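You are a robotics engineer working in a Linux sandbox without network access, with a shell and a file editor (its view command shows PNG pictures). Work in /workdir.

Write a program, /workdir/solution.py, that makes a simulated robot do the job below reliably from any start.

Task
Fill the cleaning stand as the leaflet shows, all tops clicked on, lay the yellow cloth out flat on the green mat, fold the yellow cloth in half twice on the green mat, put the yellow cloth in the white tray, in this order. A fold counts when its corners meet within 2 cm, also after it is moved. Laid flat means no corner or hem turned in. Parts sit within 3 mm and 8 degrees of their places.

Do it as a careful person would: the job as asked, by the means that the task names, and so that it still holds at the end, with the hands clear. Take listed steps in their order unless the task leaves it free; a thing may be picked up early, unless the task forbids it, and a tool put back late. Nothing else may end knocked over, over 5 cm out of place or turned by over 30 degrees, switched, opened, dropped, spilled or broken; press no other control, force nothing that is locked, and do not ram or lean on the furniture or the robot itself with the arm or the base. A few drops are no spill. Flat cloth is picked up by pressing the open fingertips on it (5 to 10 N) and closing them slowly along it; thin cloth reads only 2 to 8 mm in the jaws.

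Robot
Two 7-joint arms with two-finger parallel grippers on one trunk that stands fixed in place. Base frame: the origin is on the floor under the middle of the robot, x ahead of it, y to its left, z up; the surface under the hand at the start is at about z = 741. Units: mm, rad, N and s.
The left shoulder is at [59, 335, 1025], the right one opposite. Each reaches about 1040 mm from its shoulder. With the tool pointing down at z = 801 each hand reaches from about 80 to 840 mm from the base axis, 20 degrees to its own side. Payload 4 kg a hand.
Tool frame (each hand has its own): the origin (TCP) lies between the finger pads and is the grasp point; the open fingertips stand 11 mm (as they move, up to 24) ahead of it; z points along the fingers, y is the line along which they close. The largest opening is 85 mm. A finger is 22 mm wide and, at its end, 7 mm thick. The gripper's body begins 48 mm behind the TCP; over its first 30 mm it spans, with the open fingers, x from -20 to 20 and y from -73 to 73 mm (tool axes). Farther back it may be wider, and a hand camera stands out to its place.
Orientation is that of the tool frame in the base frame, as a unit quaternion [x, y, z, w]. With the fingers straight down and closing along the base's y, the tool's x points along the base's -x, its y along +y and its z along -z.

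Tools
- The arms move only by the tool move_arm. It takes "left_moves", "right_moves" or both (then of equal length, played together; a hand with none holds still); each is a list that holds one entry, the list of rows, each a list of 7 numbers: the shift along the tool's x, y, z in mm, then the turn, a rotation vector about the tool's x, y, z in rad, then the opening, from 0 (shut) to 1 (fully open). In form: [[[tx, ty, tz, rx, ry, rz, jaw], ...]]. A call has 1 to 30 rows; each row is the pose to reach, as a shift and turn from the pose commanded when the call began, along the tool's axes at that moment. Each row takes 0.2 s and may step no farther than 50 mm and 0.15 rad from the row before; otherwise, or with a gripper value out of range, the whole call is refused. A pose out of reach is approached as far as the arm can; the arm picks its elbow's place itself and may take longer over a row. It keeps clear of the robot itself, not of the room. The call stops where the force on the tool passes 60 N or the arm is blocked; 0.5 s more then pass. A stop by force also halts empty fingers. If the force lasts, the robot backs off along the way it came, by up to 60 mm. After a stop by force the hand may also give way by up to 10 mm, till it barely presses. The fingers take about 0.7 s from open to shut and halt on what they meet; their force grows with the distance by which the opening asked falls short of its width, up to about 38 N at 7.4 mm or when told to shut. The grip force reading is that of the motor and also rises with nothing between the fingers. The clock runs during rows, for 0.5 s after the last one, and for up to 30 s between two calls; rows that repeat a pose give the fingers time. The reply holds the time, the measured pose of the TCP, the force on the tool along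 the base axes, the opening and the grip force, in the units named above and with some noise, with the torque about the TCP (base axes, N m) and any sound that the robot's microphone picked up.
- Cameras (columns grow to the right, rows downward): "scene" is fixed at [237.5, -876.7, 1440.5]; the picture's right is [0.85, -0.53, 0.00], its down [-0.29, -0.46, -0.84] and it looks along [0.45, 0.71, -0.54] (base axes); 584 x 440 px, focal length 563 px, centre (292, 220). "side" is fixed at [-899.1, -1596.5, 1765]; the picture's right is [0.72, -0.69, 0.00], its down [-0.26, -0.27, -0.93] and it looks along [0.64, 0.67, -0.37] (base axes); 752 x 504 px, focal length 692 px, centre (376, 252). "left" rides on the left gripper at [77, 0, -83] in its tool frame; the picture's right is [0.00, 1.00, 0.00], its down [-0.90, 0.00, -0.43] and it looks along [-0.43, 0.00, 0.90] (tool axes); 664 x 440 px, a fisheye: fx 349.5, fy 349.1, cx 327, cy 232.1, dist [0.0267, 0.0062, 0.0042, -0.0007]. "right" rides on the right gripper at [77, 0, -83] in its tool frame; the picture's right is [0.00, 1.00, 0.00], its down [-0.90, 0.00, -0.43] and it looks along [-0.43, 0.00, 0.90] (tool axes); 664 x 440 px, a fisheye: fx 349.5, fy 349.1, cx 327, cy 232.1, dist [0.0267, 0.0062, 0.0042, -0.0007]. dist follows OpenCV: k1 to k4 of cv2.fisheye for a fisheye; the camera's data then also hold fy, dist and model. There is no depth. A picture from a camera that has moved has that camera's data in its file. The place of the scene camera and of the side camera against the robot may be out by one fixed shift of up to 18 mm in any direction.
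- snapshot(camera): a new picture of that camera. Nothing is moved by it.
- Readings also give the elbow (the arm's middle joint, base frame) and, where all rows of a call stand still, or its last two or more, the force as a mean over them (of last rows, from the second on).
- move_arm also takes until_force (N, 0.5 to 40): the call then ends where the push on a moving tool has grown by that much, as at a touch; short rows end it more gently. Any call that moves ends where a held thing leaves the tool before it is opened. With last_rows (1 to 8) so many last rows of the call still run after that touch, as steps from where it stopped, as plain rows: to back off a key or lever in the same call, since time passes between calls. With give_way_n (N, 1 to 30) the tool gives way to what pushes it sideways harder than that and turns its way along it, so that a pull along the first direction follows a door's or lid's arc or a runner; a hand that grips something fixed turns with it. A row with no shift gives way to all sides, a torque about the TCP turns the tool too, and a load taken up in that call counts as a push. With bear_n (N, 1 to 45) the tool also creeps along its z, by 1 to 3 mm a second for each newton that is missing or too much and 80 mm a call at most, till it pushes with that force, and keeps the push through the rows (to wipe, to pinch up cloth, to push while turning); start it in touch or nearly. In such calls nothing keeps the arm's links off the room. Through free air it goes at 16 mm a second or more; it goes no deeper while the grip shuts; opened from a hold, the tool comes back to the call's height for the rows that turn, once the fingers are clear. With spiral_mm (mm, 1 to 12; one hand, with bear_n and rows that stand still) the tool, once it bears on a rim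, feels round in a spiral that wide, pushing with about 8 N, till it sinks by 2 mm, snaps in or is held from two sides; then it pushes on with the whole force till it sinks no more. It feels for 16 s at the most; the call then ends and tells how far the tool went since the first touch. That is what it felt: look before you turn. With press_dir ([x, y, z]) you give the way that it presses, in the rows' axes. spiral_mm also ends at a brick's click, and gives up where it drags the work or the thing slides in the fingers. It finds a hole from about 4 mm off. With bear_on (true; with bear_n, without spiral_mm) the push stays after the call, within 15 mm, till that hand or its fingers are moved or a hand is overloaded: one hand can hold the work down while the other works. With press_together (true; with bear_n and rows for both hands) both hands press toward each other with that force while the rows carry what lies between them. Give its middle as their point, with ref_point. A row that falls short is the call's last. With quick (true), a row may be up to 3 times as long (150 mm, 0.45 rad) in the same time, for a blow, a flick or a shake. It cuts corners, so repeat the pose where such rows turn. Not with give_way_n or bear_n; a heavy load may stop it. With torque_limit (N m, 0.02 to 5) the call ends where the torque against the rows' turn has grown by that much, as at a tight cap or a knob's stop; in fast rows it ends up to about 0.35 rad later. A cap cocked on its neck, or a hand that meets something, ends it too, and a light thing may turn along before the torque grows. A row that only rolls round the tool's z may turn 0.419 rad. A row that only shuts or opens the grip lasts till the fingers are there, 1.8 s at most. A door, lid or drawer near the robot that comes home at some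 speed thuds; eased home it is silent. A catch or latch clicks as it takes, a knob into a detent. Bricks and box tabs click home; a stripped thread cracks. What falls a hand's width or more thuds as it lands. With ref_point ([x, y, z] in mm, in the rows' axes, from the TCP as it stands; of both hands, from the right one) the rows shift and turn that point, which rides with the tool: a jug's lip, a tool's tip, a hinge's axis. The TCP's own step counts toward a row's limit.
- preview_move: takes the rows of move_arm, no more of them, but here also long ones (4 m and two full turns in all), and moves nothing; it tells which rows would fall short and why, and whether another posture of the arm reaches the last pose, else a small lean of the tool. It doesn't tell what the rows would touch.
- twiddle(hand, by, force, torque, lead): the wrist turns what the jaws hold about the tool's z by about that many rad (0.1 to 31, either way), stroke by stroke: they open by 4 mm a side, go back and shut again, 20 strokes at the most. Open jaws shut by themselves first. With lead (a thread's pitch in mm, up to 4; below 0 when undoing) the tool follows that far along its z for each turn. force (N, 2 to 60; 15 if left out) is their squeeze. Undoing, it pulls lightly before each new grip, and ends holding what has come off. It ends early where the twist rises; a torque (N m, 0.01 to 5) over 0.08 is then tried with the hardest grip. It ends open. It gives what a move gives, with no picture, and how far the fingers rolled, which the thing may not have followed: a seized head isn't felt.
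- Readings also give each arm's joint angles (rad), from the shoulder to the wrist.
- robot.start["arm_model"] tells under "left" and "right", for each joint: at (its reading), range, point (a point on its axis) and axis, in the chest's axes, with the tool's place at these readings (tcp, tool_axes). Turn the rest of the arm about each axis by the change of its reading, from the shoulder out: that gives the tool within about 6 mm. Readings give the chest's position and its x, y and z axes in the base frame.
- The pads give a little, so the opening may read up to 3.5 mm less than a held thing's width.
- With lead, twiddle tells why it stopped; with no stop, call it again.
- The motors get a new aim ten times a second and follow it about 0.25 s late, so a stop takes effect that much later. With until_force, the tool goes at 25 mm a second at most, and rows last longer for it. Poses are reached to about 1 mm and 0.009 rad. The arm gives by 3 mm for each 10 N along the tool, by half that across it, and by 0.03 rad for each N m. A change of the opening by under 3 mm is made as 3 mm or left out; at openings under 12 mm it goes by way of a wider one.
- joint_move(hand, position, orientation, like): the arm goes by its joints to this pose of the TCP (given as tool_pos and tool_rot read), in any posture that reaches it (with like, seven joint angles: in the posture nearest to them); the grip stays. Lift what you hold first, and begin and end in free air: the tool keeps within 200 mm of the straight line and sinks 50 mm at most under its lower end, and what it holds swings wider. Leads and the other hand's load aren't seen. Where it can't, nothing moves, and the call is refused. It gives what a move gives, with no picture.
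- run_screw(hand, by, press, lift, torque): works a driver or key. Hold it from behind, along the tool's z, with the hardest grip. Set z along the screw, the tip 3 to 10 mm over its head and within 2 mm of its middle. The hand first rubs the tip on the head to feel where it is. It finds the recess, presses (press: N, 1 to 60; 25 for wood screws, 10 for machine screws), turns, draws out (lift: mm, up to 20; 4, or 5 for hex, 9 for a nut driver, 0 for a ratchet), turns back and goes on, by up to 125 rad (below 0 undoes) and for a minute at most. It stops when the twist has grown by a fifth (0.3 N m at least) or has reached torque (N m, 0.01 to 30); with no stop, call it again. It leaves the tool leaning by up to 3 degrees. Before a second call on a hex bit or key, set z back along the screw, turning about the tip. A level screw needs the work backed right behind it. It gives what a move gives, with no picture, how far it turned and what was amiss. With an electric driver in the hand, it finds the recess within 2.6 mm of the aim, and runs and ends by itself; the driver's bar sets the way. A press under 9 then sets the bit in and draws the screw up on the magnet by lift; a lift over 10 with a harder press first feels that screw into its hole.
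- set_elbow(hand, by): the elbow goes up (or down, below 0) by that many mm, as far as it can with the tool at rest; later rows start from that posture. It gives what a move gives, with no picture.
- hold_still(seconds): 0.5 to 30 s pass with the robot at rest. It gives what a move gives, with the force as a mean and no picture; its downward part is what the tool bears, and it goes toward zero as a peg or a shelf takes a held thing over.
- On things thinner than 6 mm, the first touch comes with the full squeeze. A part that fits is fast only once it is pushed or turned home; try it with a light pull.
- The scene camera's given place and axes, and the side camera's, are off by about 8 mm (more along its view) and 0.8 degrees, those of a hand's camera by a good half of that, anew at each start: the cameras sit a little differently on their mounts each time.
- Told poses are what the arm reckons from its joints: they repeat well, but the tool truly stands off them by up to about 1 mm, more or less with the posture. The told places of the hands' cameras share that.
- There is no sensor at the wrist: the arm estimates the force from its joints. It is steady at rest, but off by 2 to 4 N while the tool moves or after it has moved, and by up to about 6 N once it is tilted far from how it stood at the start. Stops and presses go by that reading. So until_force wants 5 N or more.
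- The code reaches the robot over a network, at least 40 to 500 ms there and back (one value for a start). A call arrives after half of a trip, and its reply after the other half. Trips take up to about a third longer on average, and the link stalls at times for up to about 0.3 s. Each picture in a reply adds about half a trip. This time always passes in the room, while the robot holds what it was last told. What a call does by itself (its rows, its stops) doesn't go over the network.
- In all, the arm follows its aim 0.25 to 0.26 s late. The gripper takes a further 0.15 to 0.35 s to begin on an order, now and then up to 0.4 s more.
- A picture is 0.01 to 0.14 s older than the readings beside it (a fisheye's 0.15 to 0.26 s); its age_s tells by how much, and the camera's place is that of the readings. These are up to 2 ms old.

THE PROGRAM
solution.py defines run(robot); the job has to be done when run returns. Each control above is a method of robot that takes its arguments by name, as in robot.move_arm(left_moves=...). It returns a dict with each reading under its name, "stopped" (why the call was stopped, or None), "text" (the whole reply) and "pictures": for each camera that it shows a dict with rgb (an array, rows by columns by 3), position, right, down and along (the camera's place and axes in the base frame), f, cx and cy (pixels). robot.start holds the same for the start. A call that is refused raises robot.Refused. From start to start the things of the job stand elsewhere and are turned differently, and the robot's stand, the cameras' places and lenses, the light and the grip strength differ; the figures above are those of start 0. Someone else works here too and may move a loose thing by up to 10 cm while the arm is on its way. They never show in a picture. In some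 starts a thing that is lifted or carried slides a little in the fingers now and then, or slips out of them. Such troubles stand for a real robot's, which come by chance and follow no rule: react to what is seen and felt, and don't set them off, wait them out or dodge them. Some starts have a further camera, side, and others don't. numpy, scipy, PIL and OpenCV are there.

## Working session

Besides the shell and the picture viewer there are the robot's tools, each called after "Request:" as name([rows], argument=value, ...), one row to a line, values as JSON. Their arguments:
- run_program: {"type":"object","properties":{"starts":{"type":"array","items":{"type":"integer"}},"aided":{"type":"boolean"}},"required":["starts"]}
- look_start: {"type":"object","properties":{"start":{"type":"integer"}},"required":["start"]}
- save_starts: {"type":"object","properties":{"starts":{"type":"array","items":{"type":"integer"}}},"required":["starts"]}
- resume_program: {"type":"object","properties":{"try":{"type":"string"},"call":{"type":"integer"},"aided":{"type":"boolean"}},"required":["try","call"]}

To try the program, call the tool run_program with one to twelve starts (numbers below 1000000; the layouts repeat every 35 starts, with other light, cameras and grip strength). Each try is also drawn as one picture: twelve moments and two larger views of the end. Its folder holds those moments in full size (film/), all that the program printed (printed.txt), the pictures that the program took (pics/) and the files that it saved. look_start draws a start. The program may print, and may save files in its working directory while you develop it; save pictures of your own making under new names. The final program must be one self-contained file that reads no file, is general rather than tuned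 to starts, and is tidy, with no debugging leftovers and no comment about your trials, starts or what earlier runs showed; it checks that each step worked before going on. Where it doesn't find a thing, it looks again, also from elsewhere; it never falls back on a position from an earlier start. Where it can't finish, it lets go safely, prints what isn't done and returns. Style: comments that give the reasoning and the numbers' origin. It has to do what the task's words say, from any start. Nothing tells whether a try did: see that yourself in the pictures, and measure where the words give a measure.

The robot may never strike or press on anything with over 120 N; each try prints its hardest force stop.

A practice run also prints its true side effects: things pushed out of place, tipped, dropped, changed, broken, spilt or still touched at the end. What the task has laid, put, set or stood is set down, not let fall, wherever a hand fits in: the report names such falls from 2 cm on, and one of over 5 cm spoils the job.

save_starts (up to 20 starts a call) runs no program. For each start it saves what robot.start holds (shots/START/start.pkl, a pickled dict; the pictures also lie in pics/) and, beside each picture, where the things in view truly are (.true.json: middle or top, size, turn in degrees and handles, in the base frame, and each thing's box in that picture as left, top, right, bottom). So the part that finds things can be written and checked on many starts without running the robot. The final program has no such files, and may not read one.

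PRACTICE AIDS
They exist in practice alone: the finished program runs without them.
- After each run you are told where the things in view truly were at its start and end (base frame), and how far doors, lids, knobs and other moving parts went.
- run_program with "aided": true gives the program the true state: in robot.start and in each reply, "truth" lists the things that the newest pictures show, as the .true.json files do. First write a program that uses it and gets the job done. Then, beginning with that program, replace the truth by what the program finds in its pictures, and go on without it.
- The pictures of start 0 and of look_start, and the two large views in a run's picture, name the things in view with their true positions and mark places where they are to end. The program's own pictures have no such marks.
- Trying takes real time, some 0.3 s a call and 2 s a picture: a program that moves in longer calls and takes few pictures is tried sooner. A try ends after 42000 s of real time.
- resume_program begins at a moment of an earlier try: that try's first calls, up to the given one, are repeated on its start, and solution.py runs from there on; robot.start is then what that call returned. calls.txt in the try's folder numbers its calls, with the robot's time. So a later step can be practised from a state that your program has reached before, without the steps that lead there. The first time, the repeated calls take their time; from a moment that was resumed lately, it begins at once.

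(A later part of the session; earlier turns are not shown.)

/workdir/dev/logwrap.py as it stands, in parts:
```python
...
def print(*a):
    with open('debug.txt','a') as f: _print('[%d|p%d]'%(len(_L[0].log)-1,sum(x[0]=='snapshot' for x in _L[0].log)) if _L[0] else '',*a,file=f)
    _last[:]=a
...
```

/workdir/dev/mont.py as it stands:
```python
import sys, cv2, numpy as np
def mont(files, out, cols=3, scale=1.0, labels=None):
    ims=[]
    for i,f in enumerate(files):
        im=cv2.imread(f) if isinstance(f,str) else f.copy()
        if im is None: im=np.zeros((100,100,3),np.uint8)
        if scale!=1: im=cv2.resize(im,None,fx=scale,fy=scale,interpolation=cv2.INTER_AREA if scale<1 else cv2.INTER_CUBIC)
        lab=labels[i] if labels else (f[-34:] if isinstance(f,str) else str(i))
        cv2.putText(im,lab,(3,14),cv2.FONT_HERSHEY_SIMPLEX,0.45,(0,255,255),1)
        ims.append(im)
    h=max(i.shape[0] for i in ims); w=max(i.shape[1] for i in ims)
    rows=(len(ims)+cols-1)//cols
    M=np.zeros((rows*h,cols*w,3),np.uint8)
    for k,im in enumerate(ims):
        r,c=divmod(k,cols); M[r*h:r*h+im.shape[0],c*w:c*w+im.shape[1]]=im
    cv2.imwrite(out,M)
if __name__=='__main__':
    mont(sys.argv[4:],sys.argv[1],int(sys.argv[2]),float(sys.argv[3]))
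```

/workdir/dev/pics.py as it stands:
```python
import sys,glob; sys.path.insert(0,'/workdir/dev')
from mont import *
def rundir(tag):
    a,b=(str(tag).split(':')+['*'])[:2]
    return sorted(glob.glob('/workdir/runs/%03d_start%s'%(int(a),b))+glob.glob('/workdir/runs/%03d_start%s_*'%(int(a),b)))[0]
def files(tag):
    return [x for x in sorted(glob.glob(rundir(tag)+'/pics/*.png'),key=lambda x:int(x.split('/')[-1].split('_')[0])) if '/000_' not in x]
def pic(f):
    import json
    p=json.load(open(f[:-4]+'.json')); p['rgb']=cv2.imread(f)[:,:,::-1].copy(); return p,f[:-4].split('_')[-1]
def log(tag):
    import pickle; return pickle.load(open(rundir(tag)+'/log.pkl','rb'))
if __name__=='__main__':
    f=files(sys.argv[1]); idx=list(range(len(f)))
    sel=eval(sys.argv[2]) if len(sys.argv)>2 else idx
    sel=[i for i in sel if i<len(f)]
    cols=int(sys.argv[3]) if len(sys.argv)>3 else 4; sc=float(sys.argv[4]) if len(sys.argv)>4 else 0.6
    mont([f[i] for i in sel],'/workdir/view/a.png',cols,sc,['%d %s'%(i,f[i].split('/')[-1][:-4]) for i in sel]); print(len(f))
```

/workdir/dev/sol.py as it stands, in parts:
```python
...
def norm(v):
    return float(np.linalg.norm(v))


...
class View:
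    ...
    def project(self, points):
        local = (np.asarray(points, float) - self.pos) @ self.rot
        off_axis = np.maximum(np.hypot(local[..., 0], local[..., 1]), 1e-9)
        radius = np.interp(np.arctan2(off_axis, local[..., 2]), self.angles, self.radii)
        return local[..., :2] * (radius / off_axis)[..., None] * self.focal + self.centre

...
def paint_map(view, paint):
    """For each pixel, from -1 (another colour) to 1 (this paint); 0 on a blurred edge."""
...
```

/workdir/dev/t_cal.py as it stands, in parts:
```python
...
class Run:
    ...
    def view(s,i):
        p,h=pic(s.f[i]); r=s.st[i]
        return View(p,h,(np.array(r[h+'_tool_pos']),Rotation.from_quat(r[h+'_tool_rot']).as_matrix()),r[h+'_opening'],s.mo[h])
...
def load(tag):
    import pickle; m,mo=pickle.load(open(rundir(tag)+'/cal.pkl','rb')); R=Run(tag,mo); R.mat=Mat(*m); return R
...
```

```bash
cd /workdir && for s in 0 9 33 15 27 19; do echo "#### $s"; grep "TROUBLE\|SURVEY" runs/009_start$s/debug.txt | grep -v "SURVEY \[\] \[\]" | cut -c1-170 | awk '{k=$0; sub(/^[^ ]* /,"",k); k=substr(k,1,34); if(c[k]++<2) print}'; done
```

```text
#### 0
[169|p46] TROUBLE the fingers did not close on the spray cap
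#### 9
[67|p18] SURVEY [('dropper cap', 'ERR [-0.5 -1.8  0.4] tilt 90/90')] ['glue remover']
[101|p28] TROUBLE the glue remover is not in view
[238|p66] TROUBLE the left elbow would come too near the wall
[259|p72] SURVEY [('dropper cap', 'ERR [-1.  -0.7  0.4] tilt 0/180')] []
[285|p79] TROUBLE a move was refused: it found no way there; nothing moved
[306|p85] TROUBLE a move was refused: it found no way there; nothing moved
#### 33
[67|p18] SURVEY [('swab tube', 'ERR [-0.5  1.   0. ] tilt 90/90'), ('dropper cap', 'ERR [-0.9  0.7 -0.5] tilt 90/90')] []
[120|p33] TROUBLE there is no room to grip the swab tube
[141|p39] SURVEY [('swab tube', 'ERR [-0.6  1.   0. ] tilt 90/90'), ('dropper cap', 'ERR [-0.9  0.8 -0.5] tilt 90/90')] []
[141|p39] TROUBLE there is no room to grip the swab tube
[161|p45] SURVEY [('swab tube', 'ERR [-0.4  1.   0. ] tilt 90/90'), ('dropper cap', 'ERR [-0.8  0.8 -0.5] tilt 90/90')] []
[181|p51] SURVEY [('swab tube', 'ERR [-0.7  1.   0. ] tilt 90/90'), ('dropper cap', 'ERR [-1.1  0.7 -0.5] tilt 90/90')] []
[201|p57] SURVEY [('swab tube', 'ERR [-0.4  0.8  0. ] tilt 90/90'), ('dropper cap', 'ERR [-0.8  0.6 -0.5] tilt 90/90')] []
[221|p63] SURVEY [('swab tube', 'ERR [-0.6  1.   0. ] tilt 90/90'), ('dropper cap', 'ERR [-0.9  0.8 -0.5] tilt 90/90')] []
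#### 15
[209|p57] TROUBLE a move was refused: it found no way there; nothing moved
[229|p63] SURVEY [('dropper cap', 'ERR [ 0.6  0.6 -0.4] tilt 90/90')] []
[237|p65] TROUBLE the left elbow would come too near the wall
[258|p71] SURVEY [('dropper cap', 'ERR [ 0.3  0.7 -0.4] tilt 90/90')] []
[259|p71] TROUBLE a move was refused: it found no way there; nothing moved
[279|p77] SURVEY [('dropper cap', 'ERR [ 0.5  0.6 -0.4] tilt 90/90')] []
[300|p83] SURVEY [('dropper cap', 'ERR [ 0.3  0.5 -0.4] tilt 90/90')] []
[405|p113] SURVEY [('dropper cap', 'ERR [ 0.6  0.6 -0.4] tilt 90/90')] []
[426|p119] SURVEY [('dropper cap', 'ERR [ 0.2  0.5 -0.4] tilt 90/90')] []
[480|p135] SURVEY [('dropper cap', 'ERR [ 0.4  0.4 -0.4] tilt 90/90')] []
#### 27
[67|p18] SURVEY [] ['glue remover']
[100|p28] TROUBLE the glue remover is not in view
[121|p34] SURVEY [('dropper cap', 'ERR [ 1.9 -0.2  0.3] tilt 90/90')] []
[179|p51] TROUBLE a hand stays 8 mm short of its aim
[200|p57] SURVEY [('dropper cap', 'ERR [ 2.1 -0.2  0.3] tilt 90/90')] []
[254|p71] TROUBLE a move was refused: it found no way there; nothing moved
[274|p77] SURVEY [('dropper cap', 'ERR [ 1.9 -0.2  0.3] tilt 90/90')] []
[275|p77] TROUBLE a move was refused: it found no way there; nothing moved
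[295|p83] SURVEY [('dropper cap', 'ERR [ 2.3 -0.7  0.3] tilt 90/90')] []
[410|p111] TROUBLE stopped in row 3 (left hand): the held thing left the tool; the commanded pose is now the measured one
[431|p117] TROUBLE the blower nozzle is not in view
[451|p123] TROUBLE the blower nozzle is not in view
#### 19
[67|p18] SURVEY [('dropper cap', 'ERR [ 0.8  1.  -0.1] tilt 90/90')] []
[274|p73] TROUBLE the left elbow would come too near the wall
[318|p85] TROUBLE stopped in row 3 (left hand): the held thing left the tool; the commanded pose is now the measured one
[339|p91] TROUBLE the blower nozzle is not in view
[359|p97] TROUBLE the blower nozzle is not in view
```

```bash
cd /workdir && for s in 0 27 19; do echo "#### $s"; sed -n '/===== dropper cap 0/,$p' runs/009_start$s/debug.txt | grep "=====\|above\|touch\|press\|placed\|set down\|in hand" | cut -c1-130 | tail -n 26; done
```

```text
#### 0
[254|p69] set down at [ 0.05 -0.54  0.92]
[256|p69] ===== dropper cap 1 509.0
[270|p73] in hand [ 3.25  0.   -3.65] -3.8 deg share 0.96 ERR [-0.1  1.8 -0.9] tilt 0/180
[272|p74] in hand [ 2.35 -0.   -2.5 ] -3.3 deg share 0.96 ERR [ 0.1  1.5 -0.5] tilt 0/180
[276|p75] above ERR [-0.3  2.  -0.1] tilt 0/180 ([673.0, 310.0, 832.0], 180) ([673.0, 309.0, 781.0], 0) [672.63 311.   746.57]
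[277|p75] touch [ 0.78  0.43 17.9 ] None
[278|p75] press 20 [-0.62  0.33 17.7 ] [ 1.7  1.3 10.1] None 
[279|p75] press 30 [-1.92  0.73 17.4 ] [ 1.7 -1.3 26.2] None 
[280|p75] press 40 [-5.02  1.23 14.3 ] [ 2.5  0.4 40.1] None 
[284|p76] placed ([600.0, 415.0, 748.0], 90) ([671.0, 309.0, 781.0], 0)
[284|p76] ===== blower nozzle 0 555.1
[293|p78] in hand [ 9.  0. -4.] 21.2 deg share 0.95 ERR [-0.6  0.4 -0.4] tilt 90/90
[296|p79] in hand [-9.85  0.   12.1 ] 0.7 deg share 0.95 ERR [-0.5  0.3 -1. ] tilt 90/90
[297|p79] set down at [-0.27  0.16  0.2 ]
[299|p79] ===== blower nozzle 1 593.2
[308|p81] in hand [  8.4   -0.   -12.55] 48.6 deg share 0.92 ERR [ 0.2  0.8 -0.5] tilt 90/90
[310|p82] in hand [-6.3 -0.   7.3] -4.1 deg share 0.94 ERR [0.4 0.  0.7] tilt 0/0
[311|p82] set down at [-0.35 -0.6   1.81]
[313|p82] ===== blower nozzle 2 620.5
[327|p86] in hand [-7.15 -0.    8.75] 3.7 deg share 0.94 ERR [-0.1  0.9  0.1] tilt 0/0
[329|p87] in hand [-4.3   0.    5.55] 2.4 deg share 0.95 ERR [0.1 1.  0.4] tilt 0/0
[332|p88] above ERR [0.4 0.2 0.1] tilt 0/0 ([673.0, 358.0, 855.0], 0) ([674.0, 357.0, 788.0], 0) [673.31 357.81 746.57]
[333|p88] touch [0.29 0.31 6.3 ] None
[334|p88] press 20 [-1.31  0.31  5.2 ] [1.4 0.8 9.9] None 
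[335|p88] press 30 [-2.61  0.41  0.  ] [ 4.5  0.9 17.5] snap 
[339|p89] placed ([674.0, 357.0, 841.0], 1) ([674.0, 357.0, 788.0], 0)
#### 27
[346|p97] in hand [ 2.55 -0.   -2.55] -6.3 deg share 0.96 ERR [ 0.6 -0.3  0.4] tilt 0/180
[349|p98] above ERR [ 0.7 -0.1  1.3] tilt 0/180 ([709.0, 302.0, 822.0], 180) ([709.0, 301.0, 772.0], 0) [709.48 301.51 738.75]
[350|p98] touch [ 0.82  0.54 18.2 ] None
[351|p98] press 20 [-0.88  0.24 17.9 ] [ 0.6  0.  11.8] None 
[352|p98] press 30 [-2.38  0.14 17.8 ] [ 2.2 -0.6 27.3] None 
[353|p98] press 40 [-5.18  0.64 13.6 ] [ 0.5 -0.2 41.9] None 
[357|p99] placed ([685.0, 325.0, 768.0], 90) ([708.0, 301.0, 772.0], 0)
[357|p99] ===== blower nozzle 0 731.4
[366|p101] in hand [ 7.    0.   -7.45] 14.8 deg share 0.93 ERR [ 0.5 -0.2  0.8] tilt 90/90
[368|p102] in hand [ 3.3  -0.    8.85] 32.8 deg share 0.94 ERR [1.8 2.3 2.7] tilt 90/101
[369|p102] set down at [-0.01 -0.27  0.2 ]
[371|p102] ===== blower nozzle 1 756.6
[380|p104] in hand [ 10.85  -0.   -12.2 ] -27.7 deg share 0.90 ERR [1.4 0.8 2.7] tilt 90/102
[382|p105] in hand [-5.8   0.    8.35] 21.7 deg share 0.90 ERR [-1.1 -2.8  0.4] tilt 0/12
[383|p105] set down at [-0.19 -0.49  1.16]
[385|p105] ===== blower nozzle 2 783.8
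[400|p109] in hand [-4.7  0.   7.7] -3.9 deg share 0.92 ERR [ 1.  -2.2  1.3] tilt 0/0
[402|p110] in hand [-2.15  0.    3.55] -2.7 deg share 0.93 ERR [ 0.5 -2.   1.9] tilt 0/0
[404|p111] above ERR [ 1.  -2.1  1.2] tilt 0/0 ([707.0, 351.0, 846.0], 0) ([707.0, 349.0, 779.0], 0) [707.49 348.73 738.75]
[405|p111] touch [ 0.71 -0.15  7.1 ] None
[406|p111] press 20 [-0.59 -0.35  6.4 ] [ 1.5  1.6 11.1] None 
[407|p111] press 30 [-2.09 -0.95  4.1 ] [ 2.7  0.6 24.5] None 
[408|p111] press 40 [-3.69 -0.95 -2.5 ] [ 7.1 -2.5 33.2] snap 
[431|p117] ===== blower nozzle 3 866.1
[451|p123] ===== blower nozzle 4 899.6
[471|p129] ===== blower nozzle 5 932.2
#### 19
[233|p64] in hand [ 4.95  0.   -5.35] -10.9 deg share 0.95 ERR [ 0.5 -1.2 -0.1] tilt 0/0
[235|p65] in hand [ 4.1 -0.  -3.8] -10.6 deg share 0.95 ERR [ 0.9 -0.3  0.3] tilt 0/0
[237|p66] above ERR [-0.2 -0.3 -0. ] tilt 0/0 ([698.0, 276.0, 833.0], 0) ([697.0, 275.0, 783.0], 0) [697.45 275.72 748.38]
[238|p66] touch [ 0.19 -0.65  3.6 ] None
[239|p66] press 20 [-1.01 -0.35  3.  ] [ 0.5 -1.9 10.2] None 
[240|p66] press 30 [-1.71 -0.65  1.9 ] [ 3.6 -2.8 22.5] snap 
[244|p67] placed ([697.0, 276.0, 811.0], 0) ([697.0, 276.0, 783.0], 0)
[244|p67] ===== blower nozzle 0 497.6
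[253|p69] in hand [-1.  -0.   2.4] -11.2 deg share 0.95 ERR [ 0.2 -0.6 -0.6] tilt 90/90
[255|p70] in hand [-4.  0.  3.] 10.7 deg share 0.89 ERR [ 0.2 -0.9 -0.4] tilt 90/90
[256|p70] set down at [ 0.83 -0.13  0.4 ]
[258|p70] ===== blower nozzle 1 530.1
[267|p72] in hand [ 7.6  0.  -7.5] -26.9 deg share 0.95 ERR [-1.1 -0.7  0.5] tilt 90/90
[270|p73] in hand [-3.4 -0.   4.4] -11.6 deg share 0.93 ERR [-0.6 -1.5 -0.4] tilt 0/0
[271|p73] set down at [-0.75  0.15  2.23]
[273|p73] ===== blower nozzle 2 568.6
[295|p79] ===== blower nozzle 3 605.5
[308|p83] in hand [-5.45 -0.    6.85] 1.2 deg share 0.91 ERR [-0.  -1.4 -0.1] tilt 0/0
[310|p84] in hand [-5.3  0.   6.3] 3.1 deg share 0.95 ERR [ 0.4 -0.7  0.3] tilt 0/0
[312|p85] above ERR [ 0.2 -1.4  0.1] tilt 0/0 ([703.0, 324.0, 857.0], 0) ([702.0, 323.0, 789.0], 0) [702.66 322.59 748.38]
[313|p85] touch [ 0.71 -0.24  7.4 ] None
[314|p85] press 20 [-0.59 -0.44  6.5 ] [ 0.3 -1.3  9.5] None 
[315|p85] press 30 [-2.29 -0.84  4.7 ] [ 1.6 -1.  21.5] None 
[316|p85] press 40 [-4.09 -0.84 -3.1 ] [ 7.2 -5.1 32.5] snap 
[339|p91] ===== blower nozzle 4 689.9
[359|p97] ===== blower nozzle 5 722.8
```

```bash
cd /workdir && cat > dev/calls.py <<'E'
import sys; sys.path.insert(0,'/workdir/dev')
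from pics import *
np.set_printoptions(precision=2,suppress=True,linewidth=220)
def show(tag,a,b,h='left'):
    L=log(tag)
    for k in range(a,min(b+1,len(L))):
        n,kw,r=L[k]
        if n=='snapshot': continue
        arg=np.round(kw[h+'_moves'][0][-1],2).tolist() if h+'_moves' in kw else np.round(kw.get('like',0),2).tolist()
        print(tag,k,n[:5],arg,r.get(h+'_tool_pos'),'F',r.get(h+'_contact_force'),'o',r.get(h+'_opening'),r.get(h+'_joint angles') if '-j' in sys.argv else '',(r.get('stopped') or r.get('refused') or '')[:75],r.get('heard') or '')
if __name__=='__main__':
    for t in sys.argv[1:]:
        if t[0]!='-': tag,a,b=t.split(','); show(tag,int(a),int(b),'right' if '-r' in sys.argv else 'left')
E
python3 dev/calls.py 9:0,168,170 9:19,316,320 9:27,408,411; python3 dev/calls.py -j 9:27,176,179 9:27,253,254 9:15,208,209 9:9,284,285; grep -h "search glue" runs/009_start{9,27}/debug.txt; grep -h "hole" runs/009_start*/debug.txt | awk '{print $3,$5}' | sort -n | awk '{a[$1]=a[$1]" "$2} END{for(k in a) print k,substr(a[k],1,110)}'
```

```text
9:0 168 move_ [0.99, -0.35, 30.72, 0.0, -0.0, -0.0, 0.46] [518.9, 257.6, 769.1] F [1.1, 0.7, 0.0] o 38.8   
9:0 169 move_ [0.0, 0.0, 0.0, 0.0, 0.0, 0.0, 0.0] [518.8, 258.1, 768.2] F [1.7, 0.7, -0.6] o 0.0   
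9:0 170 move_ [0.0, 0.0, 0.0, 0.0, 0.0, 0.0, 0.12] [518.8, 258.1, 768.2] F [1.7, 0.7, -0.5] o 10.0   
9:19 316 move_ [0.37, 7.13, 16.25, -0.02, -0.0, -0.01, 0.0] [698.6, 322.1, 845.3] F [7.2, -5.1, 32.5] o 16.1   snap
9:19 317 move_ [0.0, 0.0, 0.0, 0.0, 0.0, 0.0, 0.35] [698.9, 321.8, 840.6] F [11.9, -3.6, 24.9] o 33.1   
9:19 318 move_ [-0.15, -1.41, -66.76, 0.0, -0.0, -0.0, 0.35] [690.4, 323.1, 884.3] F [-1.8, -2.5, 0.6] o 30.0  stopped in row 3 (left hand): the held thing left the tool; the commanded p 
9:19 319 move_ [0.0, 0.0, 0.0, 0.0, 0.0, 0.0, 0.47] [690.4, 323.1, 884.3] F [-1.6, -2.4, 0.6] o 40.0   
9:19 320 move_ [-0.11, 2.13, -68.04, 0.0, -0.0, 0.0, 0.47] [690.5, 323.0, 952.5] F [-0.1, -1.7, 0.1] o 40.0   
9:27 408 move_ [0.2, 7.36, 16.41, -0.02, 0.0, 0.01, 0.0] [703.8, 347.7, 836.2] F [7.1, -2.5, 33.2] o 15.7   snap
9:27 409 move_ [0.0, 0.0, 0.0, 0.0, 0.0, 0.0, 0.35] [701.9, 347.8, 830.1] F [7.6, 0.6, 25.5] o 34.3   
9:27 410 move_ [-0.01, -1.15, -67.64, 0.0, -0.0, -0.0, 0.35] [694.8, 347.8, 873.4] F [-1.0, -1.2, 1.2] o 27.3  stopped in row 3 (left hand): the held thing left the tool; the commanded p 
9:27 411 move_ [0.0, 0.0, 0.0, 0.0, 0.0, 0.0, 0.44] [694.6, 347.8, 873.2] F [-1.3, -1.2, 0.9] o 37.1   
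9:27 177 move_ [0.06, -0.06, -44.95, -0.0, -0.0, -0.0, 1.0] [764.0, 390.9, 924.3] F [0.3, 1.9, 0.1] o 85.0 [-0.086, 1.265, 0.218, 0.031, -0.216, 1.84, 1.658]  
9:27 178 move_ [-0.32, -0.93, -18.45, -0.01, 0.0, -0.0, 1.0] [762.3, 391.5, 932.9] F [-0.9, 1.0, -0.1] o 85.0 [-0.084, 1.248, 0.255, 0.042, -0.253, 1.843, 1.662]  
9:27 179 move_ [0.31, -2.61, -9.82, -0.01, 0.0, -0.0, 1.0] [762.3, 391.6, 935.0] F [-0.6, 2.1, -0.2] o 85.0 [-0.087, 1.253, 0.255, 0.024, -0.255, 1.854, 1.658]  
9:27 253 move_ [0.0, -0.65, -45.85, 0.0, 0.0, -0.0, 0.41] [709.1, 266.9, 942.8] F [0.7, -0.4, 1.2] o 35.7 [0.143, 0.918, 0.145, 0.744, -0.115, 1.471, 1.524]  
9:27 254 joint [0.32, 0.28, 0.35, 2.69, 2.79, 0.75, -3.17] None F None o None None it found no way there; nothing moved 
9:15 208 move_ [0.06, -0.71, -45.78, -0.0, 0.0, 0.0, 0.41] [658.8, 244.2, 960.3] F [0.4, -0.1, -1.9] o 35.2 [0.463, 0.834, 0.77, 1.016, -0.55, 1.456, 1.759]  
9:15 209 joint [0.82, 0.18, 0.96, 2.76, -0.07, -0.67, -0.16] None F None o None None it found no way there; nothing moved 
9:9 284 move_ [0.13, 0.0, -44.74, -0.0, -0.0, 0.0, 0.36] [674.0, 310.6, 951.7] F [0.2, 0.0, 0.7] o 30.8 [0.094, 0.808, 0.159, 0.937, -0.117, 1.401, 1.588]  
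9:9 285 joint [0.35, 0.28, 0.92, 2.72, -2.51, 0.85, 2.75] None F None o None None it found no way there; nothing moved 
[67|p18] search glue remover share 0.33 ERR [-0.7 -0.3  0.9] tilt 0/0
[122|p34] search glue remover share 0.61 ERR [-0.4  0.1  0.9] tilt 0/0
[67|p18] search glue remover share 0.38 ERR [0.7 1.  0.8] tilt 0/0
[121|p34] search glue remover share 0.51 ERR [0.7 0.9 0.8] tilt 0/0
18.0  -0.47 -0.48 -0.48 -0.52 -0.55 -0.97
13.0  -0.01 -0.02 -0.02 -0.03 -0.09 -0.09 -0.18 -0.23 -0.24 -0.28 -0.29 -0.29 -0.31 -0.31 -0.34 -0.43 -0.54
9.0  -0.03 -0.05 -0.13 -0.13 -0.17 -0.22 -0.26 -0.27 -0.28 -0.31 -0.33 -0.36 -0.38 -0.42 -0.42 -0.45 -0.48 -0.52 -
11.0  -0.02 -0.03 -0.10 -0.18 -0.19 -0.25 -0.26 -0.29 -0.30 -0.31 -0.34 -0.38 -0.39 -0.39 -0.46 -0.49 -0.65 0.08
15.0  -0.24 -0.25 -0.31 -0.33 -0.39 -0.40 -0.43 -0.45 -0.48 -0.59 -0.60 -0.61
```

```bash
cd /workdir && cat > /tmp/a.py <<'E'
import sys; sys.path.insert(0,'/workdir/dev')
from t_cal import *
ims=[]
R=load('9:0'); print([R.tr[i]['spray cap']['centre'] for i in (44,45,47)])
for tag,idx in (('9:0',(14,16,17,66,71)),('9:27',(14,16,17,89,94)),('9:15',(14,15,16,17,63)),('9:19',(14,15,16,17,57))):
    R=load(tag)
    for i in idx:
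        v=R.view(i); c=np.array(R.tr[i]['dropper cap']['centre']); u=v.project(c); w=int(350*44/norm(c-v.pos))
        cr=lambda im: cv2.resize(cv2.getRectSubPix(im,(w,w),tuple(map(float,np.round(u)))),(150,150),interpolation=cv2.INTER_NEAREST)
        ims+= [cr(v.rgb[:,:,::-1].copy()),cr(np.uint8(127+127*np.dstack([paint_map(v,'hollow'),paint_map(v,'hollow'),paint_map(v,'orange')])))]
mont(ims,'view/a.png',10,1,['']*len(ims))
E
python3 /tmp/a.py
```

```text
[[518.0, 258.0, 752.0], [518.0, 258.0, 752.0], [573.0, 242.0, 752.0]]
```

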